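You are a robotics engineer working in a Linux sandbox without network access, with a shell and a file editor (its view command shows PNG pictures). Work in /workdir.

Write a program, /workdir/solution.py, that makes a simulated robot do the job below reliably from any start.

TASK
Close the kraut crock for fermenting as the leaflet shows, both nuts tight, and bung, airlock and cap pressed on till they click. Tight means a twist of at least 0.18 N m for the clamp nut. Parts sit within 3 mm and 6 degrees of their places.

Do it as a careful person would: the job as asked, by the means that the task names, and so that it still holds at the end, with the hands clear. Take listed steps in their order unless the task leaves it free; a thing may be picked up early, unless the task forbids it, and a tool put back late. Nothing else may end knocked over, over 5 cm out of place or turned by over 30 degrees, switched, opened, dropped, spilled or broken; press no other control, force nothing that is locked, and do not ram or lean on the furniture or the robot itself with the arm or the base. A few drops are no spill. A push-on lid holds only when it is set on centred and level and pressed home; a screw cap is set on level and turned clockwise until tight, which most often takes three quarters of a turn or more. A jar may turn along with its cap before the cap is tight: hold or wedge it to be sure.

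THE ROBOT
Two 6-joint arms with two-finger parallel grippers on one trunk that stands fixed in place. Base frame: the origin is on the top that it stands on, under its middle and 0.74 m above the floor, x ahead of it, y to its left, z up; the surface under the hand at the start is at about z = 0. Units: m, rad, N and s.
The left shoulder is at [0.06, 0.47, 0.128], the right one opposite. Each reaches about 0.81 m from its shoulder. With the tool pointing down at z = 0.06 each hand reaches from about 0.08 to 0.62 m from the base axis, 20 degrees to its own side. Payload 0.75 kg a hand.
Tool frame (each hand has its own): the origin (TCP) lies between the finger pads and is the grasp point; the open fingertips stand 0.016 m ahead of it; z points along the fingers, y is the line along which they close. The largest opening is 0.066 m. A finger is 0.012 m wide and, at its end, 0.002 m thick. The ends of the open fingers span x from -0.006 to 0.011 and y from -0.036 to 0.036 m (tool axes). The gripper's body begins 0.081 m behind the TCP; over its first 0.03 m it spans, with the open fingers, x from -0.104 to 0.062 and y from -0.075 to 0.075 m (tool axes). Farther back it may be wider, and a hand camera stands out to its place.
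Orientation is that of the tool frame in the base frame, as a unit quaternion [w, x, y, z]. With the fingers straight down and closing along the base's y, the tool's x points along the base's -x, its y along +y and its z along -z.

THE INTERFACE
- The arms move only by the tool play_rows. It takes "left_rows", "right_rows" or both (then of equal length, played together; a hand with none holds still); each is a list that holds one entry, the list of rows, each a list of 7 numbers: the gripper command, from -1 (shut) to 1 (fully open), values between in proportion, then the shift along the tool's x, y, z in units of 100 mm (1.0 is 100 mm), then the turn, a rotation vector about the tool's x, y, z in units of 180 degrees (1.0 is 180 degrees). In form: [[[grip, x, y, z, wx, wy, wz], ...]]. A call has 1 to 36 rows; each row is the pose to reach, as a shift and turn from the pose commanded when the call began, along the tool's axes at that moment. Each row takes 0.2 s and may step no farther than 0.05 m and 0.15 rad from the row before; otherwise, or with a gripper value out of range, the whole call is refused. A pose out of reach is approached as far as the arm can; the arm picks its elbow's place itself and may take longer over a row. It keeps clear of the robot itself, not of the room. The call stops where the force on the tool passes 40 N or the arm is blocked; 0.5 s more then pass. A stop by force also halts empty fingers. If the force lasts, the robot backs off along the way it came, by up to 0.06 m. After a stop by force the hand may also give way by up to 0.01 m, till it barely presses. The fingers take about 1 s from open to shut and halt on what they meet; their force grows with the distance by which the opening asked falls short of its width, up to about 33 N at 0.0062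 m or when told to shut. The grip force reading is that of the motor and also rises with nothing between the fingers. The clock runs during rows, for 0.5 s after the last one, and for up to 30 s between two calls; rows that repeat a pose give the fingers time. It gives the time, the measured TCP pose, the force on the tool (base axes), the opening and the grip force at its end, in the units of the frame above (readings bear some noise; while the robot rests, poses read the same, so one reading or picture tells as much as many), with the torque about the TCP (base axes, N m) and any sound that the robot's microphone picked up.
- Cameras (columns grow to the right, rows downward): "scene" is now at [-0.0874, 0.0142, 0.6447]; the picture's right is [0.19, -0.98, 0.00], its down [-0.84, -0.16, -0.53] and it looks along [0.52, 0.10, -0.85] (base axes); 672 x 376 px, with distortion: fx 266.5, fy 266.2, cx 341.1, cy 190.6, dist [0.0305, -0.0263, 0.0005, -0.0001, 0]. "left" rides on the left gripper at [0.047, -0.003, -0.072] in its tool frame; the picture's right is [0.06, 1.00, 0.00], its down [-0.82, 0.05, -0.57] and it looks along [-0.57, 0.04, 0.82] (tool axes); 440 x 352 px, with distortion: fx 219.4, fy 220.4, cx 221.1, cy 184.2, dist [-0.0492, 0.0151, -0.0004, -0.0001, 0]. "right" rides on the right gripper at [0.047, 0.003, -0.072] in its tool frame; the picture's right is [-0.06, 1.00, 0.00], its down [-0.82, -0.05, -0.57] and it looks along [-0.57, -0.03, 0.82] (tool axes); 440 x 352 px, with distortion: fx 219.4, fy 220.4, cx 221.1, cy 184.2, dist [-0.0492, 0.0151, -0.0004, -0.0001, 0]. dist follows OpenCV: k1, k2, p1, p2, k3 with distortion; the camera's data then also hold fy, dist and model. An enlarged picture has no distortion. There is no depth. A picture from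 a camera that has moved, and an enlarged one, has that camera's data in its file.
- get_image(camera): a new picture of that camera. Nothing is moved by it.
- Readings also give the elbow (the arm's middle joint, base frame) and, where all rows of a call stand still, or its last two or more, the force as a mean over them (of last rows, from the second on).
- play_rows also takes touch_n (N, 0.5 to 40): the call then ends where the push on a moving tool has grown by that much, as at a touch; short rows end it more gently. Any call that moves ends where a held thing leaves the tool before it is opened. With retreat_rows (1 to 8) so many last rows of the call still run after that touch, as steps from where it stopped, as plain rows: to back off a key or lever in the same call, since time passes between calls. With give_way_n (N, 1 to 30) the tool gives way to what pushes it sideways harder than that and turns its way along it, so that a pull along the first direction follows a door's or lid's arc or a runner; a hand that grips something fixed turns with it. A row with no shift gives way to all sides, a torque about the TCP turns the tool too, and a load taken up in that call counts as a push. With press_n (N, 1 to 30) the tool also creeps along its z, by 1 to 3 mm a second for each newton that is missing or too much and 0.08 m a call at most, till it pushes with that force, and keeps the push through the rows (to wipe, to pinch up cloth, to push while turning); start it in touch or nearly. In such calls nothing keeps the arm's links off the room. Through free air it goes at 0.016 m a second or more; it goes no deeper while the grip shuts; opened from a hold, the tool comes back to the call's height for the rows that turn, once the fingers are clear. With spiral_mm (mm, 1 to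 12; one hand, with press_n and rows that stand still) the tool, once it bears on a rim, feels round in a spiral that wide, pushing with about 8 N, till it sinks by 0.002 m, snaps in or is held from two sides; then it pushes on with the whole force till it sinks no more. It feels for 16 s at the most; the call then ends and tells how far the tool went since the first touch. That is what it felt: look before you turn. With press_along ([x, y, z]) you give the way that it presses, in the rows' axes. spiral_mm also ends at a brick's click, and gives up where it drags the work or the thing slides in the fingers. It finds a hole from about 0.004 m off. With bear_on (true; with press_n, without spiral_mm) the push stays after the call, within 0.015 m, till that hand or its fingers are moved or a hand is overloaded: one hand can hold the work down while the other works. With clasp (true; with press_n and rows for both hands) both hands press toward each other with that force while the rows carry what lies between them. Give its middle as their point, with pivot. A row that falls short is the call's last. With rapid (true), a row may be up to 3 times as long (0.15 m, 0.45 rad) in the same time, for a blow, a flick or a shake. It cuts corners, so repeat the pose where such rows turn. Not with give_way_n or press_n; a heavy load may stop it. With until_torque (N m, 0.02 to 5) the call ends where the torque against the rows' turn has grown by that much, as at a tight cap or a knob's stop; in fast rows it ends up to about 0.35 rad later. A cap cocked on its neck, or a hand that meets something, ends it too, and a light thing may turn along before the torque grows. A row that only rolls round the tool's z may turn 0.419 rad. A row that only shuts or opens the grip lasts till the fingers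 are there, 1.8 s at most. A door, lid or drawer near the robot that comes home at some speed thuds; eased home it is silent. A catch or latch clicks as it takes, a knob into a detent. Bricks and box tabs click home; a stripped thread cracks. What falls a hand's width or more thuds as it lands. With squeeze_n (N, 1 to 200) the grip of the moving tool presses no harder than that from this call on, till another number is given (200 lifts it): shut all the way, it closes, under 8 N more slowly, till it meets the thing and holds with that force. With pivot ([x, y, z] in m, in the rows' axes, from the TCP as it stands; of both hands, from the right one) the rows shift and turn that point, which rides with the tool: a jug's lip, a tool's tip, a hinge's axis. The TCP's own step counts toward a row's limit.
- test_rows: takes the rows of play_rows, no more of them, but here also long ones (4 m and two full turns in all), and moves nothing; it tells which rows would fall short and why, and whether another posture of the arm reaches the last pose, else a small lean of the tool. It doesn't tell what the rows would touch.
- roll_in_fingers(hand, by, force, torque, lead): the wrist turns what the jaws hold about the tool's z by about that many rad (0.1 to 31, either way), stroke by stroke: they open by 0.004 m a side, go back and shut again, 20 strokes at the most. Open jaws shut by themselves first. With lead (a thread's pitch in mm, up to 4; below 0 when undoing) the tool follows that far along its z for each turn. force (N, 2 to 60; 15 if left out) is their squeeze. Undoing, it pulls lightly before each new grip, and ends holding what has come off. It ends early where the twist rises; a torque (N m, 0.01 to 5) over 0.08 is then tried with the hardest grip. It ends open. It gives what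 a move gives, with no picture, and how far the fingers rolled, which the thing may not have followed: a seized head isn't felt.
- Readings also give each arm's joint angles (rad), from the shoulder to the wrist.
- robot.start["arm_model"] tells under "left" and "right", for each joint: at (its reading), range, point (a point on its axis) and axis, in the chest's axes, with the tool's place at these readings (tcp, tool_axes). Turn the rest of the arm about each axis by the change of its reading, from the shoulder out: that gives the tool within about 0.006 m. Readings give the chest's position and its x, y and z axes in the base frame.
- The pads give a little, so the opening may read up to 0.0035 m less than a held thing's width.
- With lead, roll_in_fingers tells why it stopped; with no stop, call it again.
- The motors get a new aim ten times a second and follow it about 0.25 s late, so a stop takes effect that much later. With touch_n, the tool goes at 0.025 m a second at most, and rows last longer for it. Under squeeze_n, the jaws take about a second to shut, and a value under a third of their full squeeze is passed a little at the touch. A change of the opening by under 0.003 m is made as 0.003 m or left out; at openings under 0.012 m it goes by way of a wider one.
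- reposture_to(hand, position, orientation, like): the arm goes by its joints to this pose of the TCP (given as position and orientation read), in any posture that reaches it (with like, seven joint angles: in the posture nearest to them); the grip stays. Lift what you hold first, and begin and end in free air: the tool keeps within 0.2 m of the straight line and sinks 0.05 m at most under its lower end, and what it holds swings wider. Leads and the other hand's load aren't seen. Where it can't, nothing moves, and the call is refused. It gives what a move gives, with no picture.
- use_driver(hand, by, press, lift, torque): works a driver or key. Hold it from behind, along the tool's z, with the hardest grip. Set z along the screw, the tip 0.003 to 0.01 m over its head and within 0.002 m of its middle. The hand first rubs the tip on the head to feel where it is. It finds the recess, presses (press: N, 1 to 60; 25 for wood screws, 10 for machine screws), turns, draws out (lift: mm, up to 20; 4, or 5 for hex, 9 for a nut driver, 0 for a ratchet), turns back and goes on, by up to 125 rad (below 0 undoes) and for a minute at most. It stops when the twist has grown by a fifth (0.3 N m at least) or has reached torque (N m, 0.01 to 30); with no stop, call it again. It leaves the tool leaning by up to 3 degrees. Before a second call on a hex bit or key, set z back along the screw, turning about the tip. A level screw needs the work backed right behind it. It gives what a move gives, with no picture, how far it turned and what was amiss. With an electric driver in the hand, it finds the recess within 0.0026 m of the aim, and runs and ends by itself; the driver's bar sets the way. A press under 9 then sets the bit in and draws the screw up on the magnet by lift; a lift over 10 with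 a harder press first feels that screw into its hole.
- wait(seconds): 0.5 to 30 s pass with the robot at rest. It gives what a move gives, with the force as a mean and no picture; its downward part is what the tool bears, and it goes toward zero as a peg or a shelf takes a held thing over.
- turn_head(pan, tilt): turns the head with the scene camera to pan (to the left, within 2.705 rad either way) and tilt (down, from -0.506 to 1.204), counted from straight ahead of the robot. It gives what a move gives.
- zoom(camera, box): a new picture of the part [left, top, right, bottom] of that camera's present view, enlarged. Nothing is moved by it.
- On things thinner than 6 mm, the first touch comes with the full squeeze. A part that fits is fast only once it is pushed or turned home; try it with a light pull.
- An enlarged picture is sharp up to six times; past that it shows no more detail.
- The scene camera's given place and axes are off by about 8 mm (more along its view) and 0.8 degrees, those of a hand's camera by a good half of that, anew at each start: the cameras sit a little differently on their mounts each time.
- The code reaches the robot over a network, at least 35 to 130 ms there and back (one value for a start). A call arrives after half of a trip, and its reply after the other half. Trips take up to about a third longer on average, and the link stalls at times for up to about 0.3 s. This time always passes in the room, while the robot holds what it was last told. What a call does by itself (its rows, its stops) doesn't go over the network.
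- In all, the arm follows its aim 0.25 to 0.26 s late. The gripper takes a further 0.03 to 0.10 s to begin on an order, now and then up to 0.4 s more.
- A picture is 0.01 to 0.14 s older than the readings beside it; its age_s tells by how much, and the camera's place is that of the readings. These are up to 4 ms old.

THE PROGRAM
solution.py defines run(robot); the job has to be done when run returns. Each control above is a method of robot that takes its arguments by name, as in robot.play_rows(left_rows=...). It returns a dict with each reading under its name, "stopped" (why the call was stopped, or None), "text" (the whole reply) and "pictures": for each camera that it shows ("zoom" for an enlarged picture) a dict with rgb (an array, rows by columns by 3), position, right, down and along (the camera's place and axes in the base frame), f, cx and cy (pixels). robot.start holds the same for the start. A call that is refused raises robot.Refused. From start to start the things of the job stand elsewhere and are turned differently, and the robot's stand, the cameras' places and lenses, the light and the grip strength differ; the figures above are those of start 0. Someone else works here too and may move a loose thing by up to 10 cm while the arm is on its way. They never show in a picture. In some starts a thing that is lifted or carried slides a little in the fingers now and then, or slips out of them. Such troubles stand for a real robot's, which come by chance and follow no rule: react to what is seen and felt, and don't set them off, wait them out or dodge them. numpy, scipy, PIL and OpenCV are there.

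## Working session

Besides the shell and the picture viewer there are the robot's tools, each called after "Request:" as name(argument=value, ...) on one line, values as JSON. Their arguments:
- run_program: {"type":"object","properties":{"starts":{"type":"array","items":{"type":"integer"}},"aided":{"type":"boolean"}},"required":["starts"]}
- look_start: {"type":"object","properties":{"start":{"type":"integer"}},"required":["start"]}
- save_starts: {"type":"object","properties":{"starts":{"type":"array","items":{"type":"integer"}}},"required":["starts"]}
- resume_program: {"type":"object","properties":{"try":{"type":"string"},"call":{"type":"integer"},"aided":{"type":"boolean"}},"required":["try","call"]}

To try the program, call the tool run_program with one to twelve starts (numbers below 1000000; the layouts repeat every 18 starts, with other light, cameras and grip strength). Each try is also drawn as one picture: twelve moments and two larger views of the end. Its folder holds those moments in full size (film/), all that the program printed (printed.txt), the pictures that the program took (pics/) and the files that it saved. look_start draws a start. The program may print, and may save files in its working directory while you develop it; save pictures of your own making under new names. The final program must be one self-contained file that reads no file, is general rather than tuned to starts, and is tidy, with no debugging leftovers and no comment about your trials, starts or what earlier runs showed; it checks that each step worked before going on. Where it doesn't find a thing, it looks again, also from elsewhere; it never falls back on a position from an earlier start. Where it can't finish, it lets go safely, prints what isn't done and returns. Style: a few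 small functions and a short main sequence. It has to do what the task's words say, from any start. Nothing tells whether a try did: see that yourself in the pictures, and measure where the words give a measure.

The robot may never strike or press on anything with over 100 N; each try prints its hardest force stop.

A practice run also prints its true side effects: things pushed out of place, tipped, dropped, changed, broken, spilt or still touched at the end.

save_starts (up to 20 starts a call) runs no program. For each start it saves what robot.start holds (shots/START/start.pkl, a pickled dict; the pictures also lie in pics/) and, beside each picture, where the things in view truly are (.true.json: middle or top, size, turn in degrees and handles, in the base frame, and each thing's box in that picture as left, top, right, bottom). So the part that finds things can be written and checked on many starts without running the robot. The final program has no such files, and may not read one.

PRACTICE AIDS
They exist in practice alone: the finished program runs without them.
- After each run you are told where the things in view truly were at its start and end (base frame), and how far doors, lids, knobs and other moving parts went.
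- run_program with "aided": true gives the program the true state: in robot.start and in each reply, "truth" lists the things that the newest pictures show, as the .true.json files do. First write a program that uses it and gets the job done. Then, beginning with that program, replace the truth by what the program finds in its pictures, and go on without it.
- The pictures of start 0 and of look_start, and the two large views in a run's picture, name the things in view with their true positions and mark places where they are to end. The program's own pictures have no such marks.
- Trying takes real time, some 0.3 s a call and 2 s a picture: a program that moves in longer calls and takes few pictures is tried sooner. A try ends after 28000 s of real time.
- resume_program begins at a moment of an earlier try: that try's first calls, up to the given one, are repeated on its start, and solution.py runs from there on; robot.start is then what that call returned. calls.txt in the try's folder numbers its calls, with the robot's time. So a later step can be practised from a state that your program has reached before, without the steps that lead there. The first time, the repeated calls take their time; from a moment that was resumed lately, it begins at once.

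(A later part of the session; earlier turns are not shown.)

```bash
cd /workdir && cat src/f_plan.py src/g_handling.py
```

```text
# ---------------------------------------------------------------- planning

@dataclass
class Handle:
    """Where a part is gripped (mm, its own frame), how wide it is there, and how far the fingers open."""
    point: tuple
    width: float
    opening: float
    force: float = 30


HANDLES = {
    'grid': Handle((0, 0, 25), 14, 28), 'stone': Handle((0, 28, 23), 14.4, 26),
    'seal': Handle((0, 62, 8.5), 8.6, 20), 'lid': Handle((0, 0, 19.5), 43.6, 60),
    'nut': Handle((0, 0, 9), 27.9, 42), 'bung': Handle((0, 0, 20), 30, 44, 12),
    'cup': Handle((0, 0, 48), 33, 48), 'bell': Handle((0, 0, 28.5), 21.5, 34), 'cap': Handle((0, 0, 8), 39.7, 54),
}
PAD = np.array([0.0025, 0, 0.011])
ROUND = spin('z', np.arange(0, 360, 10) * DEG)
HOVER = 0.045
STEEPEST = 51 * DEG


def grasps(kind):
    """Tool poses in the part's frame."""
    turns = {'stone': ROUND, 'lid': ROUND, 'seal': ROUND[::18]}.get(kind, ROUND[:1])
    leans = np.arange(-140, 141, 5 if kind == 'cup' else 10) if kind in LYING else np.arange(-50, 51, 10)
    tools = turns[:, None] @ spin('y', np.pi - leans * DEG) @ frame(-PAD)
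    return frame(np.array(HANDLES[kind].point) * MM) @ tools.reshape(-1, 4, 4)


def twins(kind, pose):
    """The poses in which the part looks the same."""
    return pose @ {'stone': ROUND[:1], 'lid': ROUND[::18]}.get(kind, ROUND)


def cloud(*skins):
    return np.vstack([skin.reshape(-1, 3) for skin in skins]) * MM


TIP_CLOUD = cloud(loft(oblong(-12, 16, 1, 18, -22), oblong(-2, 8.5, 0, 2, 16), 6))
KNUCKLE_CLOUD = cloud(loft(oblong(-24, 30, 2, 27, -68), oblong(-18, 23, 2, 25, -36), 14))
BODY_CLOUD = cloud(block(-30, 30, 75, -110, -70, 16), block(36, 62, 16, -110, -63, 12),
                   block(-115, -30, 28, -135, -82, 16), block(-40, 40, 40, -240, -110, 22))


class Terrain:
    """Height maps of the things on the table, swollen by a few margins."""
    CORNER, STEP, MARGINS = np.array([-0.3, -0.9]), 0.002, (0.002, 0.008, 0.018)

    def __init__(self, bodies):
        quads = np.vstack([apply(pose, shape.quads[shape.normals @ pose[2, :3] > 0.01]) for shape, pose in bodies])
        heights, tops = np.zeros((620, 900), np.float32), quads[..., 2].max(1)
        outlines = self.cells(quads)[..., ::-1].astype(np.int32)
        for i in np.argsort(tops):
            cv2.fillConvexPoly(heights, np.ascontiguousarray(outlines[i]), tops[i])
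        heights[:, :self.cells(np.array([0, SIDE_WALL]))[1]] = 1
        self.maps = [cv2.dilate(heights + (heights > 0) * np.float32(margin),
                                cv2.getStructuringElement(cv2.MORPH_ELLIPSE, (2 * round(margin / self.STEP) + 1,) * 2))
                     for margin in self.MARGINS]

    def cells(self, points):
        return np.rint((points[..., :2] - self.CORNER) / self.STEP).astype(int).clip(0, (619, 899))

    def crowding(self, poses, points, costs, sag=0.0):
        """For each pose, the cost of the tightest margin that one of the points breaks."""
        moved = points @ poses[:, :3, :3].transpose(0, 2, 1) + poses[:, None, :3, 3]
        i, j = self.cells(moved).transpose(2, 0, 1)
        return np.max([(moved[..., 2] - sag < heights[i, j]).any(1) * cost for heights, cost in zip(self.maps, costs)], 0)

    def cost(self, arm, q, openings, load=None):
        """How closely postures come to things; 100 or more is a collision."""
        tools = arm.tool_at(q)
        tips, knuckles = (np.vstack([(points + (0, opening / 2, 0)) * (1, side, 1) for side in (1, -1) for opening in openings])
                          for points in (TIP_CLOUD, KNUCKLE_CLOUD))
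        cost = self.crowding(tools, tips, (100, 0.3, 0.05))
        cost += self.crowding(tools, np.vstack([knuckles, BODY_CLOUD]), (100, 5, 0.4), 0.008)
        cost += self.crowding(arm.forearm(q), cloud(block(-30, 30, 30, 60, 300, 30)), (100, 5, 0.4), 0.01)
        return cost if load is None else cost + self.crowding(tools, load, (100, 1, 0.2), 0.005)


SIDE_WALL = -0.575


def reach_costs(arm, tools, terrain, handle, hover):
    """The cost of working at each tool pose, coming from hover above it; infinite where it can't be done."""
    cost, lean = np.full(tools.shape[:-2], np.inf), np.pi - tilt(tools)
    usable = (lean < STEEPEST) & (abs(tools[..., 2, 1]) < 0.36)
    if usable.any():
        q, above = (arm.joints_for(up(height) @ tools[usable]) for height in (0.002, hover))
        slack = np.minimum(arm.slack(q), arm.slack(above))
        costs = np.where(slack > 0, 3 * lean[usable] ** 2 + 3 * np.maximum(0.15 - slack, 0) + 0.03 * abs(q[:, 5])
                         + 6 * tools[usable][:, 2, 1] ** 2, np.inf)
        costs[slack > 0] += terrain.cost(arm, q[slack > 0], (handle.width * MM, handle.opening * MM)) if (slack > 0).any() else 0
        cost[usable] = np.where(costs < 100, costs, np.inf)
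    return cost


@dataclass
class Target:
    """The poses that a part may be let go at, and from how high above it comes down."""
    poses: np.ndarray
    hover: float = HOVER
    fuss: float = 1.0


@dataclass
class Move:
    cost: float
    arm: Arm
    grasp: np.ndarray
    target: Target


class Planner:
    """Chooses the arm and grasp that take a part to its target, by way of the table if need be."""

    def __init__(self, bench, part):
        self.arms, self.part, self.terrain = bench.arms, part, Terrain(bench.bodies([part]))
        self.grasps, self.handle = grasps(part.kind), HANDLES[part.kind]

    def costs(self, target):
        """Indexed by arm, pose and grasp."""
        tools = target.poses[:, None] @ self.grasps
        return target.fuss * np.array([reach_costs(arm, tools, self.terrain, self.handle, target.hover) for arm in self.arms])

    def free_spots(self, tilts):
        """Targets on the table with room round them, those nearest to both arms first."""
        spots = np.array([(x, y) for x in np.arange(0.17, 0.47, 0.03) for y in np.arange(-0.3, 0.31, 0.03)])
        for spot in spots[np.argsort(norm((spots - (0.28, 0)) * (1, 1.3)))]:
            poses = np.vstack(self.part.rests(spot, 15 if self.part.kind in LYING else 45))
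            poses = poses[np.isin(np.rint(tilt(poses) / DEG), tilts)]
            for pose in poses[self.terrain.crowding(up(0.001) @ poses, self.part.shape.cloud, (1, 1, 1)) == 0]:
                yield Target(twins(self.part.kind, pose))

    def spot_for_load(self, arm):
        for spot in self.free_spots((0, 90)):
            if reach_costs(arm, spot.poses @ inv(self.part.in_hand), self.terrain, self.handle, HOVER).min() < 3:
                return spot
        raise Trouble(f'no place to put the {self.part.kind} down')

    def first_move(self, target):
        here = twins(self.part.kind, self.part.pose)
        picking, ending = self.costs(Target(here)), self.costs(target).min(1)

        def move(placing, target, later=0.0):
            total = picking + placing[:, None]
            arm, twin, grasp = np.unravel_index(total.argmin(), total.shape)
            return Move(total.min() + later, self.arms[arm], inv(self.part.pose) @ here[twin] @ self.grasps[grasp], target)

        if not np.isfinite(picking).any() or not np.isfinite(ending).any():
            raise Trouble(f'no way to grip the {self.part.kind} where it is or where it goes')
        best, least = move(ending, target), picking.min() + ending.min() + 1.5
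        lying = self.part.kind == 'cup' or tilt(self.part.pose) > 2
        for count, spot in enumerate(self.free_spots([90 if lying else 0])):
            if best.cost < least + 0.3 + count * 0.02:
                break
            resting = self.costs(spot).min(1)
            best = min(best, move(resting, spot, min((resting + ending).min(), 30) + 1.5), key=lambda m: m.cost)
        if not np.isfinite(best.cost):
            raise Trouble(f'no way to move the {self.part.kind}')
        return best


def raised(arm, q, height, shift):
    """A posture above q, drawn in toward the shoulder as far as that takes."""
    tool = arm.tool_at(q)
    tool = frame((*shift, max(0, height - tool[2, 3]))) @ tool
    wrist = apply(tool, np.array([0, 0, -arm.hand])) - arm.shoulder
    excess = max(0, norm(wrist[:2]) - np.sqrt(max(0.59 ** 2 - wrist[2] ** 2, 0.01)))
    return arm.joints_for(frame(-excess * unit(wrist * (1, 1, 0))) @ tool).clip(arm.low, arm.high)


def travel(bench, arm, goal):
    """Takes the arm to a posture by the clearest of many ways over the things."""
    held = arm.load
    terrain = Terrain(bench.bodies([held]))
    load = apply(held.in_hand, held.shape.cloud[::len(held.shape.cloud) // 250 + 1]) if held else None
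    random, ways = np.random.default_rng(0), [[arm.q, goal]]
    for height, scatter in itertools.product(np.arange(0.1, 0.37, 0.03), (0, 0.03, 0.06)):
        ways.append([arm.q, *[raised(arm, q, height, random.normal(size=2) * scatter) for q in (arm.q, goal)], goal])

    def cost(way):
        path = np.array(arm.between(way, 0.4))
        costs = terrain.cost(arm, path, [arm.opening], load)
        return np.where(costs < 100, costs, 1e4).sum() + len(path) * 0.01

    for way in sorted(ways, key=cost)[:6]:
        if cost(way) < 1e4 and arm.can_follow(way):
            if not arm.follow(arm.between(way, 0.65 if held else 0.8)):
                raise Trouble('the arm was stopped on its way: ' + str(arm.reply['stopped']))
            return
    raise Trouble('no clear way for the arm')


# ---------------------------------------------------------------- picking up and putting down

def measure_load(arm, picture=None):
    """Measures how the held part sits in the fingers."""
    part, pads = arm.load, arm.tool @ frame(PAD)
    picture = picture or arm.masked(arm.close_up(apply(arm.tool @ part.in_hand, part.shape.middle), part.shape.radius))
    for angles, reach in (((0, -4, 4, -8, 8), 0.004), ((0, *range(-78, 79, 12)), 0.012)):
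        poses = [pads @ spin('y', angle * DEG) @ frame(-PAD) @ part.in_hand for angle in angles]
        pose, quality = measure_one(picture, part.shape, poses, reach, spread([3, 0.5, 2], [1.5, 4, 3]), pads)
        if quality > 0.4:
            part.in_hand = inv(arm.tool) @ pose
            return
    raise Trouble(f'the {part.kind} is not seen in the fingers')


def holds(arm, part):
    return 0.55 < arm.opening / MM / HANDLES[part.kind].width < 1.2


def park(bench, arms):
    for arm in arms:
        if abs(arm.q - parking(arm)).max() > 0.1:
            travel(bench, arm, parking(arm))
            arm.anchor()
        arm.trim = np.eye(4)


def pick(bench, part, move):
    arm, handle = move.arm, HANDLES[part.kind]
    park(bench, [other for other in bench.arms if other is not arm])
    arm.open(handle.opening * MM)
    travel(bench, arm, arm.joints_for(up(HOVER) @ part.pose @ move.grasp))
    picture = arm.masked(arm.close_up(part.middle, part.shape.radius + 0.015))
    picture.hide_behind(bench.bodies([part]), 2)
    part.pose, quality = measure_one(picture, part.shape, [part.pose], 0.012, spread([10, 10, 2], [0.5, 0.5, 5]))
    if quality < 0.4:
        part.pose = None
        raise Trouble(f'the {part.kind} is not where it was')
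    goal = part.pose @ move.grasp
    arm.line(up(0.025) @ goal)
    arm.line(up(0.003) @ goal)
    arm.settle(goal, 1.0)
    arm.close(handle.force)
    aside = apply(inv(arm.tool) @ goal, PAD)[1]
    part.in_hand, part.pose, arm.load = frame((0, -aside, 0)) @ inv(arm.tool) @ part.pose, None, part
    if not holds(arm, part):
        raise Trouble(f'missed the {part.kind}')
    if part.kind == 'bung':
        part.in_hand = max(twins(part.kind, part.in_hand), key=lambda pose: pose[1, 1])
        part.squashed = Shape(*[skin * (1, (arm.opening / MM + 0.5) / handle.width, 1) for skin in SHAPES['bung'].skins])
    if not arm.line(up(HOVER) @ arm.tool):
        raise Trouble(f'could not lift the {part.kind}')
    measure_load(arm)


def carry(bench, arm, target):
    """Takes the held part over the target; gives the index of the pose chosen there."""
    part = arm.load
    tools = target.poses @ inv(part.in_hand)
    costs = reach_costs(arm, tools, Terrain(bench.bodies()), HANDLES[part.kind], target.hover)
    if not np.isfinite(costs).any():
        raise Trouble(f'the {part.kind} cannot be set down as it is held')
    travel(bench, arm, arm.joints_for(up(target.hover) @ tools[costs.argmin()]))
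    return costs.argmin()


def let_go(arm, lift=HOVER):
    part, arm.load = arm.load, None
    part.pose, part.squashed = arm.tool @ part.in_hand, None
    arm.open(HANDLES[part.kind].opening * MM)
    arm.line(up(lift) @ arm.tool)


def put_down(bench, arm, target):
    part = arm.load
    pose = target.poses[carry(bench, arm, target)]
    arm.line(up(0.005) @ pose @ inv(part.in_hand))
    arm.settle(up(0.003) @ pose @ inv(part.in_hand), 1.5)
    arm.lower(0.004)
    let_go(arm)
    part.pose = pose


def fetch(bench, part, target):
    """Gets the part into a hand that can take it to the target."""
    for _ in range(4):
        move = Planner(bench, part).first_move(target)
        pick(bench, part, move)
        if move.target is target:
            return move.arm
        put_down(bench, move.arm, move.target)
    raise Trouble(f'no grip found for the {part.kind}')


def empty_hand(bench, arm):
    """Draws a hand back after trouble, and sets what it still holds on the table."""
    part = arm.load
    if part:
        arm.close(HANDLES[part.kind].force)
    if part and not holds(arm, part):
        arm.load = part.squashed = None
    if not arm.load:
        arm.open(max(arm.opening + 0.012, 0.03))
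    arm.line(up(0.05) @ arm.tool)
    if arm.load:
        put_down(bench, arm, Planner(bench, part).spot_for_load(arm))
```

```bash
cd /workdir && cat src/h_fitting.py src/i_nuts.py src/z_main.py; cat dev/x_dev.py dev/x_t.py dev/view.py dev/util.py
```

```text
# ---------------------------------------------------------------- fitting parts

@dataclass
class Seat:
    """A place on another part. What goes there may touch from entry mm above it, and is let go drop mm above it."""
    on: Part
    offset: np.ndarray
    entry: float
    drop: float = 0.0

    @property
    def pose(self):
        return self.on.pose @ self.offset


def sight(bench, arm, part, seat):
    """Fits a part and the crock to close-ups from the hand and the head at once, and trims the arm to agree.

    Gives the poses of the part and of its seat.
    """
    held, parts = part is arm.load, bench.assembly(but=part)
    middle = apply(arm.tool @ part.in_hand if held else part.pose, part.shape.middle)
    top = apply(bench.crock.pose, np.array([0, 0, 0.13]))
    near = arm.masked(arm.close_up(middle, max(part.shape.radius, 0.06)))
    far = bench.head.close_up((middle + top) / 2, 0.09)
    far.hide_behind(fingers(FINGERS, arm.tool, arm.opening) + [(HAND, arm.tool)], 8)

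    def shift(picture, bodies, reach=0.008):
        return measure(picture, [bodies], frame(top), reach, spread([8, 8, 0.1], [0.01, 0.01, 2]))[0][0] @ inv(bodies[0][1])

    if held:
        measure_load(arm, near)
    pose = arm.tool @ part.in_hand if held else part.pose
    bench.move_crock(shift(far.with_hidden([(part.shape, pose)]), [p.body for p in parts]))
    if part.kind == 'lid':
        view = shift(near, [(part.shape, pose)]) @ inv(shift(far, [(part.shape, pose)]))
    else:
        view = shift(near.with_hidden([(part.shape, pose)]), [p.body for p in parts])
    if not held:
        pose = measure_one(near, part.shape, [view @ pose], 0.005, spread([3, 3, 1], 2))[0]
    basis = arm.tool @ frame(PAD) if held else frame(middle)

    def poses(x):
        """The view from the hand, the part in that view, and the poses of the crock's parts."""
        return [nudge_about(top, x[0]) @ view, basis @ nudge(x[1]) @ inv(basis) @ pose,
                *[nudge_about(top, x[2]) @ nudge_about(p.middle, y) @ p.pose for p, y in zip(parts, x[3:])]]

    def scene(x):
        view, pose, *others = poses(x.reshape(-1, 6))
        bodies = [(p.shape, pose) for p, pose in zip([part] + parts, [inv(view) @ pose] + others)]
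        return [[(shape, view @ pose) for shape, pose in bodies], bodies]

    sigma = [spread([2, 2, 0.7], [0.4, 0.4, 1]), spread([2, 0.5, 1], [1.5, 3, 3]) if held else spread(3, 3),
             spread([2, 2, 0.01], [0.01, 0.01, 1]), *[spread(0.5, 0.4) * (0.01 if p is bench.crock else 1) for p in parts]]
    result = fit([near, far], scene, np.ravel(sigma), (5, 3, 2, 2))
    own = np.arange(len(result.matched)) % (len(parts) + 1) == 0
    if result.quality(~own) < 0.4:
        raise Trouble('the crock is not where it was')
    if result.quality(own) < 0.4:
        raise Trouble(f'the {part.kind} is not seen at the crock')
    view, pose, *others = poses(result.x.reshape(-1, 6))
    if held:
        part.in_hand = inv(arm.tool) @ pose
    arm.trim = inv(view) @ arm.trim
    bench.move_crock(others[0] @ inv(bench.crock.pose))
    return inv(view) @ pose, others[parts.index(seat.on)] @ seat.offset


def misfit(part, pose, seated):
    """How far a pose lies aside from and above the seated one (mm), and how far it is turned (degrees)."""
    middle = frame(part.shape.middle)
    errors = twist(inv(twins(part.kind, seated) @ middle) @ pose @ middle) / spread(1, 1)
    error = errors[norm(errors[:, 3:]).argmin()]
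    return norm(error[:2]), error[2], norm(error[3:] if part.kind in ('stone', 'lid') else error[3:5])


def hover(bench, arm, seat, twin, height, within):
    """Brings the held part by sight to where it will be centred once lowered to a height (mm) over its seat."""
    part = arm.load
    for _ in range(3):
        pose, seated = sight(bench, arm, part, seat)
        goal = arm.swung(up(height * MM) @ seated @ twin @ inv(part.in_hand), 0.003)
        aside = norm((goal @ part.in_hand - pose)[:2, 3])
        arm.settle(goal, within, part.in_hand[:3, 3])
        if aside < 4 * within * MM:
            break
    return seated @ twin


def height_over(arm, seated):
    return (inv(seated) @ arm.tool @ arm.load.in_hand)[2, 3]


def enter(bench, part, seat):
    """Takes a part a little way into its seat. Gives the arm, the part's turn on the seat and its seated pose."""
    target = Target(twins(part.kind, seat.pose @ up(seat.drop * MM)), (seat.entry - seat.drop + 14) * MM, 2)
    arm = fetch(bench, part, target)
    twin = twins(part.kind, np.eye(4))[carry(bench, arm, target)]
    depth = max(seat.drop, seat.entry - 6)
    for _ in range(4):
        hover(bench, arm, seat, twin, seat.entry + 5, 2.5)
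        seated = hover(bench, arm, seat, twin, seat.entry, 0.4)
        arm.lower(height_over(arm, seated) - depth * MM)
        pose, seated = sight(bench, arm, part, seat)
        aside, above, turned = misfit(part, pose, seated)
        if above < (depth + seat.entry) / 2 and aside < 2.5 and turned < 5:
            return arm, twin, seated @ twin
        arm.line(up(0.012) @ arm.tool)
    raise Trouble(f'the {part.kind} does not go in')


def check_seated(bench, arm, part, seat, limits):
    """Looks at a part that has been let go; limits are those of its misfit."""
    part.pose = seat.pose
    try:
        part.pose, seated = sight(bench, arm, part, seat)
    except Trouble:
        part.pose = None
        raise
    part.fitted = all(np.less(misfit(part, part.pose, seated), limits))
    if not part.fitted:
        raise Trouble(f'the {part.kind} does not sit right')


def set_in(bench, part, seat, limits=(2.4, 2.5, 4)):
    """Lowers a part onto its seat and lets go."""
    arm, twin, seated = enter(bench, part, seat)
    if height_over(arm, seated) > (seat.drop + 8) * MM:
        loose = part.kind != 'lid'
        arm.line(up((seat.drop + 5 * loose) * MM) @ seated @ inv(part.in_hand), step=0.004, free=loose)
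        if loose:
            seated = hover(bench, arm, seat, twin, seat.drop + 1, 0.5)
    arm.lower(height_over(arm, seated) - seat.drop * MM)
    let_go(arm)
    check_seated(bench, arm, part, seat, limits)
    return arm


def press_home(arm, goal, point):
    """Presses ever harder until there is a click."""
    arm.heard.clear()
    for force in (0, 6, 10, 14, 18, 22, 25):
        if not arm.press(goal, force, point) or (force >= 14 and 'snap' in arm.heard):
            break
    arm.line(arm.tool, free=False)
    return 'snap' in arm.heard


def push_in(bench, part, seat):
    """Pushes a held part into its seat till it clicks."""
    arm, _, seated = enter(bench, part, seat)
    clicked = press_home(arm, seated @ inv(part.in_hand), part.in_hand[:3, 3])
    let_go(arm)
    check_seated(bench, arm, part, seat, (2.4, 2, 4))
    part.fitted = clicked
    if not clicked:
        raise Trouble(f'the {part.kind} did not click')


def press_on(bench, part, seat, opening):
    """Sets a part on its seat, and presses on its top with the fingertips till it clicks."""
    arm = set_in(bench, part, seat, (2.4, 7, 8))
    arm.open(opening * MM)
    goal, tip = arm.tool, np.array([3.2 - 5 * np.tanh(arm.tool[2, 0] / 0.05), 0, 16]) * MM
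    goal[:3, 3] += apply(seat.pose, part.shape.middle * 2) - apply(goal, tip)
    arm.line(up(0.012) @ goal)
    arm.settle(up(0.009) @ goal, 0.8, tip)
    clicked = press_home(arm, goal, tip)
    arm.line(up(HOVER) @ goal)
    check_seated(bench, arm, part, seat, (2.4, 2, 4))
    part.fitted = clicked
    if not clicked:
        raise Trouble(f'the {part.kind} did not click')


# ---------------------------------------------------------------- the nuts

TIGHT = 0.25
NUT_SEATED = 134.7
NUT_GRIP = up(0.0105)


def plan_stroke(bench, nut):
    """The arm and the tool poses, in the nut's frame, of the best clockwise stroke round it."""
    terrain, leans = Terrain(bench.bodies([nut])), np.arange(-45, 46, 5) * DEG
    pads = PAD * np.where(leans[:, None] == 0, (0, 1, 1), 1)
    tools = ROUND[::-1, None] @ NUT_GRIP @ spin('y', np.pi - leans) @ frame(-pads)
    costs = np.array([reach_costs(arm, nut.pose @ tools, terrain, HANDLES['nut'], 0.02) for arm in bench.arms])
    windows = (np.arange(36)[:, None] + np.arange(32)) % 36
    lengths = (costs - 3 * leans ** 2 < 1.2)[:, windows].cumprod(2).sum(2)
    if lengths.max() < 3:
        raise Trouble('no room to turn the nut')
    arm, first, lean = np.unravel_index(((lengths - 1) * np.exp(-abs(leans) / 0.35)).argmax(), lengths.shape)
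    return bench.arms[arm], tools[windows[first, :lengths[arm, first, lean]], lean]


def sweep(arm, axis, angle, rise, pace=1.1, **options):
    """Turns the hand about an upright axis; an upright hand only rolls. Tells whether it got all the way."""
    shares = np.linspace(0, 1, int(abs(angle) / 0.17) + 2)
    path = arm.joints_for(axis @ up(shares * rise) @ spin('z', shares * angle) @ inv(axis) @ arm.tool)
    if tilt(arm.tool) > np.pi - 0.06:
        path = arm.q + np.outer(shares, -angle * np.eye(6)[5])
    return arm.follow(arm.between(path, pace), free=False, **options)


def find_nut(bench, arm, nut, seat):
    """Measures how high the nut stands on its stud (mm)."""
    pose, seated = sight(bench, arm, nut, seat)
    aside, above, turned = misfit(nut, pose, seated)
    if aside > 2.5 or turned > 10:
        nut.pose, nut.fitted = pose, False
        raise Trouble('the nut is not on its stud')
    nut.pose = seated @ up(above * MM)
    return nut.pose[2, 3] / MM


def screw(bench, nut, seat, turns=np.inf):
    """Turns a nut clockwise, stroke by stroke, by some turns or until it is tight."""
    nut.pose = seat.pose @ up(nut.pose[2, 3] - seat.pose[2, 3])
    arm, stroke = plan_stroke(bench, nut)
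    handle, span, turned, stalls = HANDLES['nut'], (len(stroke) - 1) * 10 * DEG, 0, 0
    note('stroke', arm.side, len(stroke), 180 - tilt(stroke[0]) / DEG)
    arm.open(handle.opening * MM)
    travel(bench, arm, arm.joints_for(up(0.02) @ nut.pose @ stroke[0]))
    while turned < min(turns, 14) * 2 * np.pi and stalls < 2:
        height = find_nut(bench, arm, nut, seat)
        arm.settle(nut.pose @ stroke[0], 0.7, (inv(stroke[0]) @ NUT_GRIP)[:3, 3])
        arm.close(handle.force)
        if not holds(arm, nut):
            raise Trouble('missed the nut')
        start = arm.tool
        free = sweep(arm, nut.pose, -span, -span / 2 / np.pi * MM, 0.3 if stalls else 1.1, until_torque=TIGHT)
        turn = inv(nut.pose) @ arm.tool @ inv(start) @ nut.pose
        angle = (0.3 - np.arctan2(turn[1, 0], turn[0, 0])) % (2 * np.pi) - 0.3
        probe(arm, nut, height, angle, start)
        turned, stalls = turned + angle, 0 if free else stalls + 1
        arm.open(handle.opening * MM)
        sweep(arm, nut.pose, angle, 0)
    arm.line(up(0.025) @ arm.tool)
    if turns == np.inf and (stalls < 2 or height > NUT_SEATED + 2):
        raise Trouble('the nut does not get tight')


# ---------------------------------------------------------------- the job

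# Tool positions (y toward the arm's side) with yaw, lean and the lean's azimuth, from the arm's own azimuth.
LOOKOUTS = [((0.28, 0.28, 0.25), 0.0, 0.1, 0.0), ((0.22, 0.12, 0.25), -1.0, 0.15, -0.8),
            ((0.38, 0.12, 0.25), 1.1, 0.3, 0.3), ((0.47, 0.03, 0.27), 0.0, 0.65, 0.0),
            ((0.30, 0.10, 0.24), 2.4, 0.45, 1.2), ((0.36, 0.16, 0.22), -2.3, 0.45, -1.3)]
FAR_LOOKOUTS = [((0.48, 0.30, 0.22), 1.2, 0.1, 0.0), ((0.45, 0.16, 0.25), 0.0, 0.3, 0.0)]
TRIES = 6


def lookouts(arm, places=LOOKOUTS):
    for position, yaw, lean, toward in places:
        position = np.multiply(position, (1, arm.sign, 1))
        azimuth = np.arctan2(*(position - arm.shoulder)[1::-1])
        yield arm.joints_for(pointing(position, azimuth - arm.sign * yaw, lean, azimuth - arm.sign * toward))


def parking(arm):
    return arm.inverse(pointing(arm.shoulder + (0.24, 0, 0.12)))


def get_ready(robot):
    arms = [Arm(robot, side) for side in ('left', 'right')]
    for arm in arms:
        arm.play([parking(arm)])
        arm.anchor()
        arm.calibrate_mount()
    bench = Bench(Head(robot), arms)
    bench.find_leaflet()
    bench.spot(bench.head, bench.parts, doubt=10)
    bench.level()
    for arm in arms:
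        for q in lookouts(arm):
            arm.play([q, q])
            arm.calibrate_joints(arm.overview()[0], [part.body for part in bench.known(bench.named('leaflet'))])
            if len(arm.sightings) > 2:
                bench.spot(arm, bench.parts)
        arm.play([parking(arm)])
    return bench


def survey(bench, part):
    """With the hands empty and out of the way, looks the table over, and searches it for the part if need be."""
    for arm in bench.arms:
        if arm.load or arm.troubled:
            empty_hand(bench, arm)
        arm.troubled = False
    park(bench, bench.arms)
    bench.follow_crock()
    bench.refresh()
    for arm in bench.arms:
        for q in lookouts(arm, LOOKOUTS + FAR_LOOKOUTS):
            if part.pose is None:
                travel(bench, arm, q)
                bench.spot(arm, [part])
        park(bench, [arm])
    if part.pose is None:
        raise Trouble(f'the {part.kind} is not to be found')


def attempt(bench, step, part, *details):
    """Carries a step out, starting afresh after trouble."""
    for _ in range(TRIES):
        try:
            survey(bench, part)
            return step(bench, part, *details)
        except (Trouble, bench.head.robot.Refused) as trouble:
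            print(f'{part.kind}: {trouble}')
            for arm in bench.arms:
                arm.troubled = abs(arm.q - parking(arm)).max() > 0.1
    raise Trouble(f'gave up on the {part.kind}')
import pickle,time,os,traceback,builtins
LOG=[]; CALLS=[0]; MOVES=[]; OUT=open('notes.txt','w')
np.set_printoptions(suppress=True,precision=1,linewidth=200)
def note(*a): builtins.print(f'[{CALLS[0]}]',*[round(x,2) if isinstance(x,float) else x for x in a],flush=True,file=OUT)
def print(*a): note('PRINT',*a)
TRUTH=[None]
class Counted:
    def __init__(s,r): s.r=r; s.start=r.start; s.Refused=r.Refused
    def __getattr__(s,n):
        f=getattr(s.r,n)
        def g(**k):
            CALLS[0]+=1; r=f(**k)
            if 'truth' in r: TRUTH[0]=r['truth']
            if n=='test_rows' and 'every row is in' not in r['text']: note('TEST',r['text'][:200])
            if n not in('zoom','test_rows','get_image'):
                MOVES.append(dict(call=CALLS[0],name=n,opt={a:b for a,b in k.items() if 'rows' not in a},reply={a:b for a,b in r.items() if a!='pictures'}))
                for l in r['text'].split('\n'):
                    if any(w in l.lower() for w in('sound','click','thud','crack','heard')): note('SOUND',l[:150])
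                if r.get('stopped'): note('STOP',r['stopped'][:110].replace('; the commanded pose is now the measured one',''))
            return r
        return g
def wrap(cls,name,after):
    f=getattr(cls,name)
    def g(*a,**k):
        r=f(*a,**k); after(r,*a,**k); return r
    setattr(cls,name,g)
def hook(name,after):
    f=globals()[name]
    def g(*a,**k):
        r=f(*a,**k); after(r,*a,**k); return r
    globals()[name]=g
def _played(r,a,path,**k): MOVES[-1].update(side=a.side,aim=path[-1].copy(),q=a.q.copy(),tool=a.tool,sag=a.sag.copy(),rows=len(path),ok=r)
wrap(Arm,'play',_played)
_fit=fit; LAST=[None]; KEEP=[False]
def kind_of(shape): return ([k for k,v in SHAPES.items() if v is shape]+['bung'])[0]
def fit(pictures,scene,*a,**k):
    r=_fit(pictures,scene,*a,**k); LAST[0]=(pictures,scene,r); return r
def pack(p): return dict(rgb=p.rgb,f=p.f,centre=p.centre,pose=p.pose,screen=p.screen.astype(np.float16))
def keep(tag):
    pictures,scene,r=LAST[0]; n=0
    for p,b in zip(pictures,scene(r.x)):
        LOG.append(dict(call=CALLS[0],tag=tag,kinds=[kind_of(s) for s,_ in b],poses=[T for _,T in b],q=r.quality(slice(n,n+len(b))),pic=pack(p),truth=TRUTH[0])); n+=len(b)
def _measured(r,picture,scenes,basis,reach,sigma):
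    import inspect
    if KEEP[0] and 'sight' not in [f.function for f in inspect.stack(0)[1:5]]:
        LOG.append(dict(call=CALLS[0],tag='m',kinds=[kind_of(s) for s,_ in scenes[0]],poses=r[0],q=r[1],pic=pack(picture),truth=TRUTH[0]))
hook('measure',_measured)
def true_rel(bench,part,pose):
    if not TRUTH[0]: return ''
    c=[t for t in TRUTH[0] if t['name']=='kraut crock']; m=apply(pose,part.shape.middle)
    p=sorted([t for t in TRUTH[0] if t['name'].endswith(part.kind)],key=lambda t:norm(t['centre']-m))
    if not c or not p: return ''
    C=frame((*c[0]['centre'][:2],0),(0,0,c[0]['yaw']*DEG))
    if C[:2,0]@bench.crock.pose[:2,0]<0: C=C@spin('z',np.pi)
    return 'true',apply(inv(C),np.array(p[0]['centre']))*1e3,p[0]['tilt']
_sight=sight
def sight(bench,arm,part,seat):
    try: pose,seated=_sight(bench,arm,part,seat)
    finally: keep('sight'); qs=[round(float(l['q']),2) for l in LOG[-2:]]
    rel=inv(bench.crock.pose)@pose
    note(' sight',part.kind,arm.side[0],*qs,apply(rel,part.shape.middle)*1e3,*true_rel(bench,part,pose),'mis',np.array(misfit(part,pose,seated)),'trim',(apply(arm.trim,pose[:3,3])-pose[:3,3])*1e3)
    return pose,seated
def probe(arm,nut,height,angle,start):
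    r=arm.reply; s=arm.side; g=apply(inv(start),apply(nut.pose,NUT_GRIP[:3,3]))
    note('h %.1f turn %.0f'%(height,angle/DEG),'dev',(apply(arm.tool,g)-apply(start,g))*1e3,'M',r[s+'_moment'],'w',r[s+'_grip_width'],'lag6 %.0f'%((arm.aim-arm.q)[5]*1e3),truth(arm,'nut',nut.middle) if AIDED[0] else '')
def _pressed(r,a,goal,force,point): note('  press',force,(apply(a.tool,point)-apply(goal,point))*1e3,'Fz',a.reply[a.side+'_force'][2])
wrap(Arm,'press',_pressed)
hook('pick',lambda r,bench,part,move:note('picked',part.kind,move.arm.side,'cost %.1f lean %.0f'%(move.cost,180-tilt(move.arm.tool)/DEG),'w %.1f'%(move.arm.opening*1e3),twist(move.grasp@part.in_hand)/spread(1,1)))
def save(bench,start,tag):
    st=dict(start={k:v for k,v in start.items()},calls=CALLS[0],parts=[p.__dict__ for p in bench.parts],head=(bench.head.correction,bench.head.lens.pose,bench.head.lens.f,bench.head.lens.centre,bench.head.lens.size),
        arms=[{k:(bench.parts.index(v) if k=='load' and v else v) for k,v in a.__dict__.items() if k not in('robot','lens','reply')} for a in bench.arms])
    pickle.dump(st,open(f'state_{tag}.pkl','wb')); note('== saved',tag)
def load(robot,path):
    st=pickle.load(open(path,'rb')); robot.start=st['start']; CALLS[0]=st['calls']
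    arms=[Arm(robot,s) for s in('left','right')]; head=Head.__new__(Head); head.robot=robot; head.lens=Picture.__new__(Picture)
    head.correction,head.lens.pose,head.lens.f,head.lens.centre,head.lens.size=st['head']
    b=Bench(head,arms)
    for p,d in zip(b.parts,st['parts']): p.__dict__.update(d)
    for a,d in zip(arms,st['arms']):
        a.__dict__.update({k:v for k,v in d.items() if k not in('low','high')})
        if a.load is not None: a.load=b.parts[a.load]
    return b
def dev_run(robot,job,state=None):
    robot=Counted(robot); AIDED[0]='truth' in robot.start; bench=None
    try:
        if state: bench=load(robot,state)
        else: bench=get_ready(robot); save(bench,robot.start,'ready')
        KEEP[0]=True
        job(bench,lambda tag:save(bench,robot.start,tag))
    except Exception as e:
        note('EXC',traceback.format_exc()[-900:] if not isinstance(e,Trouble) else (e,[f.name for f in traceback.extract_tb(e.__traceback__)][2:]))
        builtins.print('EXC',repr(e)[:100])
        if bench: save(bench,robot.start,'exc')
    pickle.dump(dict(log=LOG,moves=MOVES),open('log.pkl','wb'))
def truth(arm,name,near):
    t=arm.robot.zoom(camera=arm.side,box=[0,0,440,352]).get('truth',[])
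    return [([round(c*1e3) for c in x['centre']],round(x['yaw']),x['tilt']) for x in t if name in x['name'] and norm(np.array(x['centre'][:2])-near[:2])<.04]
AIDED=[False]
def job(bench,save):
    c=bench.crock; z=lambda h:up(h*MM); st=bench.named('stone'); P=lambda k:bench.named(k)[0]; nu=bench.named('nut')
    studs=[Seat(c,frame((x*MM,0,.1405)),8.2) for x in(STUD,-STUD)]
    steps=[('grid',set_in,P('grid'),Seat(c,z(74.6),45.5)),('stone1',set_in,st[0],Seat(c,z(78.4),42)),
       ('stone2',set_in,st[1],Seat(c,z(78.4)@spin('z',np.pi),42)),('seal',set_in,P('seal'),Seat(c,z(115),5,2.5),(2,1.2,1.1)),('lid',set_in,P('lid'),Seat(c,z(123.3),25.4),(2.4,1.5,2)),
       ('nut1',set_in,nu[0],studs[0],(2,2,8)),('run1',screw,nu[0],studs[0],4),('nut2',set_in,nu[1],studs[1],(2,2,8)),('tight2',screw,nu[1],studs[1]),('tight1',screw,nu[0],studs[0]),('again2',screw,nu[1],studs[1]),
       ('bung',press_on,P('bung'),Seat(P('lid'),z(14.5),11,4),16),('cup',push_in,P('cup'),Seat(P('bung'),z(6),17)),('bell',set_in,P('bell'),Seat(P('cup'),z(25),34,18),(2.8,2.5,6)),('cap',press_on,P('cap'),Seat(P('cup'),z(52),7,4),0)]
    for tag,*step in steps[[s[0] for s in steps].index(FROM):]:
        attempt(bench,*step); save(tag)
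FROM='grid'
def run(robot): dev_run(robot,job)
"""view.py run cols scale call[r][:n] ... : overlays of logged measurements (n: index among that call's entries)"""
import sys; sys.path.insert(0,'/workdir/dev')
from util import *
import os,re
def entries(run): return pickle.load(open(glob.glob(f'/workdir/runs/{run}*/log.pkl')[0],'rb'))['log']
def draw(e,scale,raw=False,label=''):
    pic=repic(e['pic']); im=cv2.resize((255*(pic.rgb[...,::-1]/255.)**.7).astype(np.uint8),None,fx=scale,fy=scale,interpolation=cv2.INTER_CUBIC if scale>1 else cv2.INTER_AREA)
    bodies=[(SHAPES[k],p) for k,p in zip(e['kinds'],e['poses'])]; D=pic.depths(bodies)
    for n,(sh,T) in enumerate([] if raw else bodies):
        for u,v in (pic.pixels(T,sh.points[pic.visible(sh,T,D)])[0]+.5)*scale-.5: cv2.circle(im,(int(round(u*8)),int(round(v*8))),5,(255,0,255) if n==0 else (0,255,0),-1,cv2.LINE_AA,3)
    cv2.putText(im,label+' %s %.2f'%(e['kinds'][0],e['q']),(3,14),0,.45,(0,255,255),1,cv2.LINE_AA); return im
def sheet(ims,cols):
    h=max(i.shape[0] for i in ims); w=max(i.shape[1] for i in ims); out=np.zeros((h*-(-len(ims)//cols),w*cols,3),np.uint8)
    for n,i in enumerate(ims): out[n//cols*h:n//cols*h+i.shape[0],n%cols*w:n%cols*w+i.shape[1]]=i
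    cv2.imwrite('/workdir/tmp/a.png',out)
if __name__=='__main__':
    if os.path.exists('/workdir/tmp/a.png'): os.remove('/workdir/tmp/a.png')
    run,cols,scale=sys.argv[1],int(sys.argv[2]),float(sys.argv[3]); L=entries(run); ims=[]
    for spec in sys.argv[4:]:
        c,raw,n=re.match(r'(\d+)(r?):?(\d*)',spec).groups(); es=[e for e in L if e['call']==int(c)]
        ims+=[draw(e,scale,bool(raw),spec) for e in ([es[int(n)]] if n else es)]
    sheet(ims,cols)
import sys,glob,pickle,time; sys.path[:0]=['/workdir','/workdir/dev']
from lib import *
from mont import mont
np.set_printoptions(suppress=True,linewidth=200)
def true_pose(t):
    n=t['name'].split()[-1]; c=t['centre']; T=frame([c[0],c[1],0],[0,0,np.radians(t['yaw'])])
    if n=='stone': T=T@frame([0,-.0295,0])
    if n=='cup': T=T@frame([0,0,.0163],[0,np.pi/2,0])@frame([0,0,-.0295])
    return n,T
def overlay(pic,bodies,scale=1,gamma=.7):
    im=cv2.resize((255*(pic.rgb[...,::-1]/255.)**gamma).astype(np.uint8),None,fx=scale,fy=scale,interpolation=cv2.INTER_CUBIC)
    D=pic.depths(bodies)
    for sh,T in bodies:
        for u,v in (pic.pixels(T,sh.points[pic.visible(sh,T,D)])[0]+.5)*scale-.5: cv2.circle(im,(int(round(u*8)),int(round(v*8))),5,(0,255,0),-1,cv2.LINE_AA,3)
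    return im
def data(): return {int(f.split('start')[1].split('/')[0]):pickle.load(open(f,'rb')) for f in sorted(glob.glob('/workdir/runs/012_*/data.pkl'))}
def repic(d):
    p=Picture(dict(rgb=d['rgb'],f=d['f'],cx=d['centre'][0],cy=d['centre'][1]),d['pose']); p.screen=d['screen'].astype(np.float32); return p
LAY=pickle.load(open('/workdir/tmp/layouts.pkl','rb'))
class Fake: start=pickle.load(open('/workdir/shots/0/start.pkl','rb'))
def load_state(path):
    st=pickle.load(open(path,'rb')) if 0 else __import__('util')._unpickle(path)
    class R: start=st['start']
    arms=[Arm(R,s) for s in('left','right')]; b=Bench(None,arms)
    for p,d in zip(b.parts,st['parts']): p.__dict__.update(d)
    for a,d in zip(arms,st['arms']):
        a.__dict__.update({k:v for k,v in d.items() if k not in('low','high')})
        if a.load is not None: a.load=b.parts[a.load]
    return b
def _unpickle(path):
    import lib
    class U(pickle.Unpickler):
        def find_class(s,m,n): return getattr(lib,n) if hasattr(lib,n) and 'numpy' not in m else super().find_class(m,n)
    return U(open(path,'rb')).load()
```

```bash
cd /workdir && for s in 5 14; do echo "=== $s"; cut -c1-190 runs/029_start$s/notes.txt | head -90; done; nproc; free -g
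```

```text
=== 5
[62] == saved ready
[77] picked grid left cost 3.5 lean 0 w 12.6 [ 0.8  0.2 -0.1  0.6 -0.8 -0.6]
[102] picked grid right cost 2.0 lean 19 w 12.4 [-0.5 -0.3  0.6 -0.1 -0.1 -0.3]
[106]  sight grid r 0.83 0.81 [  2.2   0.7 151.8] true [  1.4   0.4 152. ] 0 mis [ 2.3 58.2  0.2] trim [-0.2  0.3 -0.7]
[109]  sight grid r 0.83 0.82 [  0.9  -0.2 146.4] true [  0.   0. 146.] 1 mis [ 0.9 52.8  0.2] trim [-0.2  0.3 -1. ]
[119]  sight grid r 0.79 0.81 [  1.1   0.4 132.6] true [  1.4   0.4 132. ] 0 mis [ 1.1 39.   0.4] trim [-0.6  0.4 -1.1]
[122]  sight grid r 0.78 0.76 [  0.9   1.2 102.2] true [  0.5   0.9 102. ] 1 mis [1.5 8.6 0.9] trim [-0.6  0.6 -1. ]
[133]  sight grid r 0.77 0.79 [ 0.9 -0.6 94.1] true [ 0.9 -0.5 94. ] 0 mis [1.1 0.5 0.2] trim [-0.4  0.4 -0.9]
[133] == saved grid
[152] picked stone left cost 4.1 lean 1 w 14.8 [ 0.1 -1.1  0.1 -1.3 -1.4  0.6]
[180] picked stone right cost 2.5 lean 20 w 14.8 [-0.3  0.6 -0.   0.1 -0.1 -0.4]
[184]  sight stone r 0.69 0.75 [  3.2  31.  151.1] true [  2.5  30.4 151. ] 1 mis [ 3.5 57.4  2.3] trim [-0.6 -0.  -0.6]
[188]  sight stone r 0.7 0.75 [ -0.1  28.1 140.7] true [ -0.2  27.3 141. ] 2 mis [ 1.6 47.   0.1] trim [-0.7 -0.4 -0.6]
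[199]  sight stone r 0.59 0.77 [  1.1  28.1 122.3] true [  1.1  27.7 122. ] 2 mis [ 1.9 28.6  0.9] trim [-0.5 -0.2 -0.7]
[202]  sight stone r 0.6 0.73 [  2.1  29.8 102.5] true [  1.6  28.6 103. ] 1 mis [2.1 8.8 0.6] trim [-0.5  0.1 -0.9]
[209] PRINT stone: the stone is not seen in the fingers
[238] picked stone right cost 2.7 lean 20 w 14.8 [ 0.2 -0.8 -1.3 -0.2  0.9  0. ]
[245]  sight stone r 0.77 0.76 [  2.1  33.  150.3] true [  1.7  33.1 149. ] 2 mis [ 3.9 56.6  1. ] trim [-0.3  0.4 -0.5]
[250]  sight stone r 0.67 0.74 [ -0.2  31.4 143.6] true [ -0.6  30.9 143. ] 1 mis [ 1.7 49.9  0.2] trim [ 0.3  0.1 -0.6]
[258]  sight stone r 0.64 0.75 [ -0.6  31.  136.4] true [ -0.6  30.9 136. ] 2 mis [ 1.5 42.7  1.3] trim [ 0.3  0.1 -0.8]
[268]  sight stone r 0.63 0.75 [  0.5  30.1 131.2] true [ -0.2  29.5 131. ] 1 mis [ 0.7 37.5  0.4] trim [-0.1  0.4 -0.9]
[271]  sight stone r 0.72 0.75 [ 0.6 32.2 95.8] true [-0.1 31.8 96. ] 0 mis [2.5 2.1 0.8] trim [-0.2  0.5 -0.9]
[279]  sight stone r 0.73 0.72 [-0.8 30.7 96.4] true [-1.9 30.5 97. ] 1 mis [1.3 2.7 0.8] trim [ 0.1  0.5 -0.9]
[289]  sight stone r 0.68 0.8 [ 0.3 30.5 93.8] true [-0.2 29.5 94. ] 0 mis [0.9 0.1 1.7] trim [-0.   0.6 -1. ]
[289] == saved stone1
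[298] PRINT stone: no way to grip the stone where it is or where it goes
[303] PRINT stone: no way to grip the stone where it is or where it goes
[308] PRINT stone: no way to grip the stone where it is or where it goes
[313] PRINT stone: no way to grip the stone where it is or where it goes
[318] PRINT stone: no way to grip the stone where it is or where it goes
[323] PRINT stone: no way to grip the stone where it is or where it goes
[323] EXC (Trouble('gave up on the stone'), ['attempt'])
[323] == saved exc
=== 14
[62] == saved ready
[81] picked grid left cost 2.3 lean 19 w 12.4 [0.7 0.9 0.3 0.2 0.5 0. ]
[86]  sight grid l 0.75 0.77 [ -0.9   1.1 142.3] true [ -0.6   1.3 142. ] 1 mis [ 1.4 48.7  1.2] trim [-2.2  1.1 -0.1]
[89]  sight grid l 0.74 0.77 [ -0.7  -0.  143.5] true [  0.   0. 143.] 0 mis [ 0.7 49.9  0.2] trim [-2.5  0.7 -0.2]
[98]  sight grid l 0.77 0.81 [  0.4  -0.2 132.9] true [  1.3   0.6 133. ] 1 mis [ 0.4 39.3  0.1] trim [-2.3  1.  -0.2]
[101]  sight grid l 0.7 0.76 [ 0.7 -1.3 97.2] true [ 1.9 -0.7 97. ] 0 mis [1.5 3.6 0.2] trim [-2.2  0.6 -0.2]
[113]  sight grid l 0.72 0.76 [ 0.7 -0.  93.9] true [ 1.3  0.6 94. ] 0 mis [0.7 0.3 0.2] trim [-2.5  1.3 -0.3]
[113] == saved grid
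[134] picked stone left cost 1.0 lean 11 w 14.9 [-0.4  0.6 -1.4  1.2 -0.6  0. ]
[139]  sight stone l 0.83 0.8 [  0.   30.4 145.4] true [  0.5  30.7 145. ] 1 mis [ 0.7 51.7  2.3] trim [-2.6  1.7 -0.4]
[144]  sight stone l 0.85 0.81 [ -0.1  31.1 139.3] true [ -0.4  31.  139. ] 2 mis [ 1.4 45.6  0.4] trim [-2.3  1.8 -0.3]
[152]  sight stone l 0.85 0.82 [  0.2  28.6 124.9] true [ -0.2  28.8 125. ] 3 mis [ 1.1 31.2  1.6] trim [-2.7  1.7 -0.5]
[155] PRINT stone: the stone is not seen in the fingers
[194] picked stone right cost 1.4 lean 10 w 14.6 [ 0.4 -1.   0.8  1.5 -0.8 -0.3]
[200]  sight stone r 0.73 0.78 [  1.2  28.7 148.5] true [  0.8  28.4 149. ] 2 mis [ 1.5 54.8  2.7] trim [-0.1  0.7  0.1]
[204]  sight stone r 0.72 0.76 [ -0.3  28.  142.2] true [ -0.5  27.9 143. ] 1 mis [ 1.7 48.5  0.9] trim [-0.2  0.4  0.2]
[212]  sight stone r 0.73 0.77 [  0.2  29.4 140.7] true [ -0.2  28.8 141. ] 2 mis [ 0.4 47.   1. ] trim [ 0.   0.5 -0.1]
[222]  sight stone r 0.63 0.8 [ -0.4  27.7 122. ] true [ -0.5  27.9 122. ] 2 mis [ 2.  28.3  3.6] trim [-0.1  0.7  0.1]
[225]  sight stone r 0.61 0.75 [ 1.4 28.5 97.9] true [ 1.7 28.1 98. ] 2 mis [1.8 4.2 0.2] trim [-0.4  0.8  0.1]
[239]  sight stone r 0.78 0.79 [-2.7 30.2 93.5] true [-3.3 28.9 94. ] 0 mis [ 2.8 -0.2  1.6] trim [-0.1  0.4  0.1]
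[239] PRINT stone: the stone does not sit right
[264] picked stone right cost 1.2 lean 8 w 14.6 [ 1.7  1.6 -1.1 -0.4 -0.   0.2]
[268]  sight stone r 0.73 0.76 [  2.   29.7 152.2] true [  1.7  28.1 153. ] 2 mis [ 2.  58.5  0.5] trim [-0.2  0.4  0.1]
[271]  sight stone r 0.75 0.75 [ -0.4  29.1 144.5] true [ -0.5  27.9 145. ] 2 mis [ 0.7 50.8  0.6] trim [-0.3  0.4  0.2]
[281]  sight stone r 0.73 0.79 [ -1.1  27.6 129.6] true [ -0.8  26.9 129. ] 1 mis [ 2.4 35.9  0.3] trim [-0.3  0.5  0.1]
[284]  sight stone r 0.65 0.75 [  0.3  29.  100.6] true [  0.4  27.5 101. ] 2 mis [0.8 6.9 0.5] trim [-0.7  0.7 -0. ]
[295]  sight stone r 0.75 0.8 [-0.  28.2 94.1] true [ 0.4 27.5 94. ] 0 mis [1.5 0.4 1.3] trim [-0.3  0.6 -0.2]
[295] == saved stone1
[314] picked stone right cost 2.8 lean 19 w 14.6 [ 0.   1.9 -1.1  2.2  0.4  0.6]
[319]  sight stone r 0.79 0.81 [  3.1 -27.6 155.9] true [  3.7 -27.9 155. ] 3 mis [ 3.7 62.2  1.3] trim [-0.1  0.3  0.5]
[322]  sight stone r 0.81 0.78 [  0.7 -30.1 142.6] true [  0.8 -30.1 142. ] 3 mis [ 0.9 48.9  0.6] trim [-0.5  0.2  0.4]
[331]  sight stone r 0.73 0.79 [  0.7 -29.6 125.7] true [  0.8 -30.1 125. ] 2 mis [ 0.7 32.   0.9] trim [-0.6  0.3  0.4]
[334]  sight stone r 0.82 0.73 [  0.7 -28.8  95.7] true [  1.1 -29.1  95. ] 3 mis [1.1 2.  1.1] trim [-0.5  0.1  0.4]
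[347]  sight stone r 0.75 0.82 [ -2.2 -31.7  93.8] true [ -1.8 -31.3  94. ] 0 mis [3.  0.1 0.9] trim [-0.5  0.1  0.4]
[347] PRINT stone: the stone does not sit right
[369] STOP stopped in row 5 (right hand): the held thing left the tool
[369] PRINT stone: could not lift the stone
[408] PRINT stone: no way to grip the stone where it is or where it goes
[414] PRINT stone: no way to grip the stone where it is or where it goes
[420] PRINT stone: no way to grip the stone where it is or where it goes
[426] PRINT stone: no way to grip the stone where it is or where it goes
[426] EXC (Trouble('gave up on the stone'), ['attempt'])
[426] == saved exc
2
               total        used        free      shared  buff/cache   available
Mem:               3           0           3           0           0           3
Swap:              0           0           0
```

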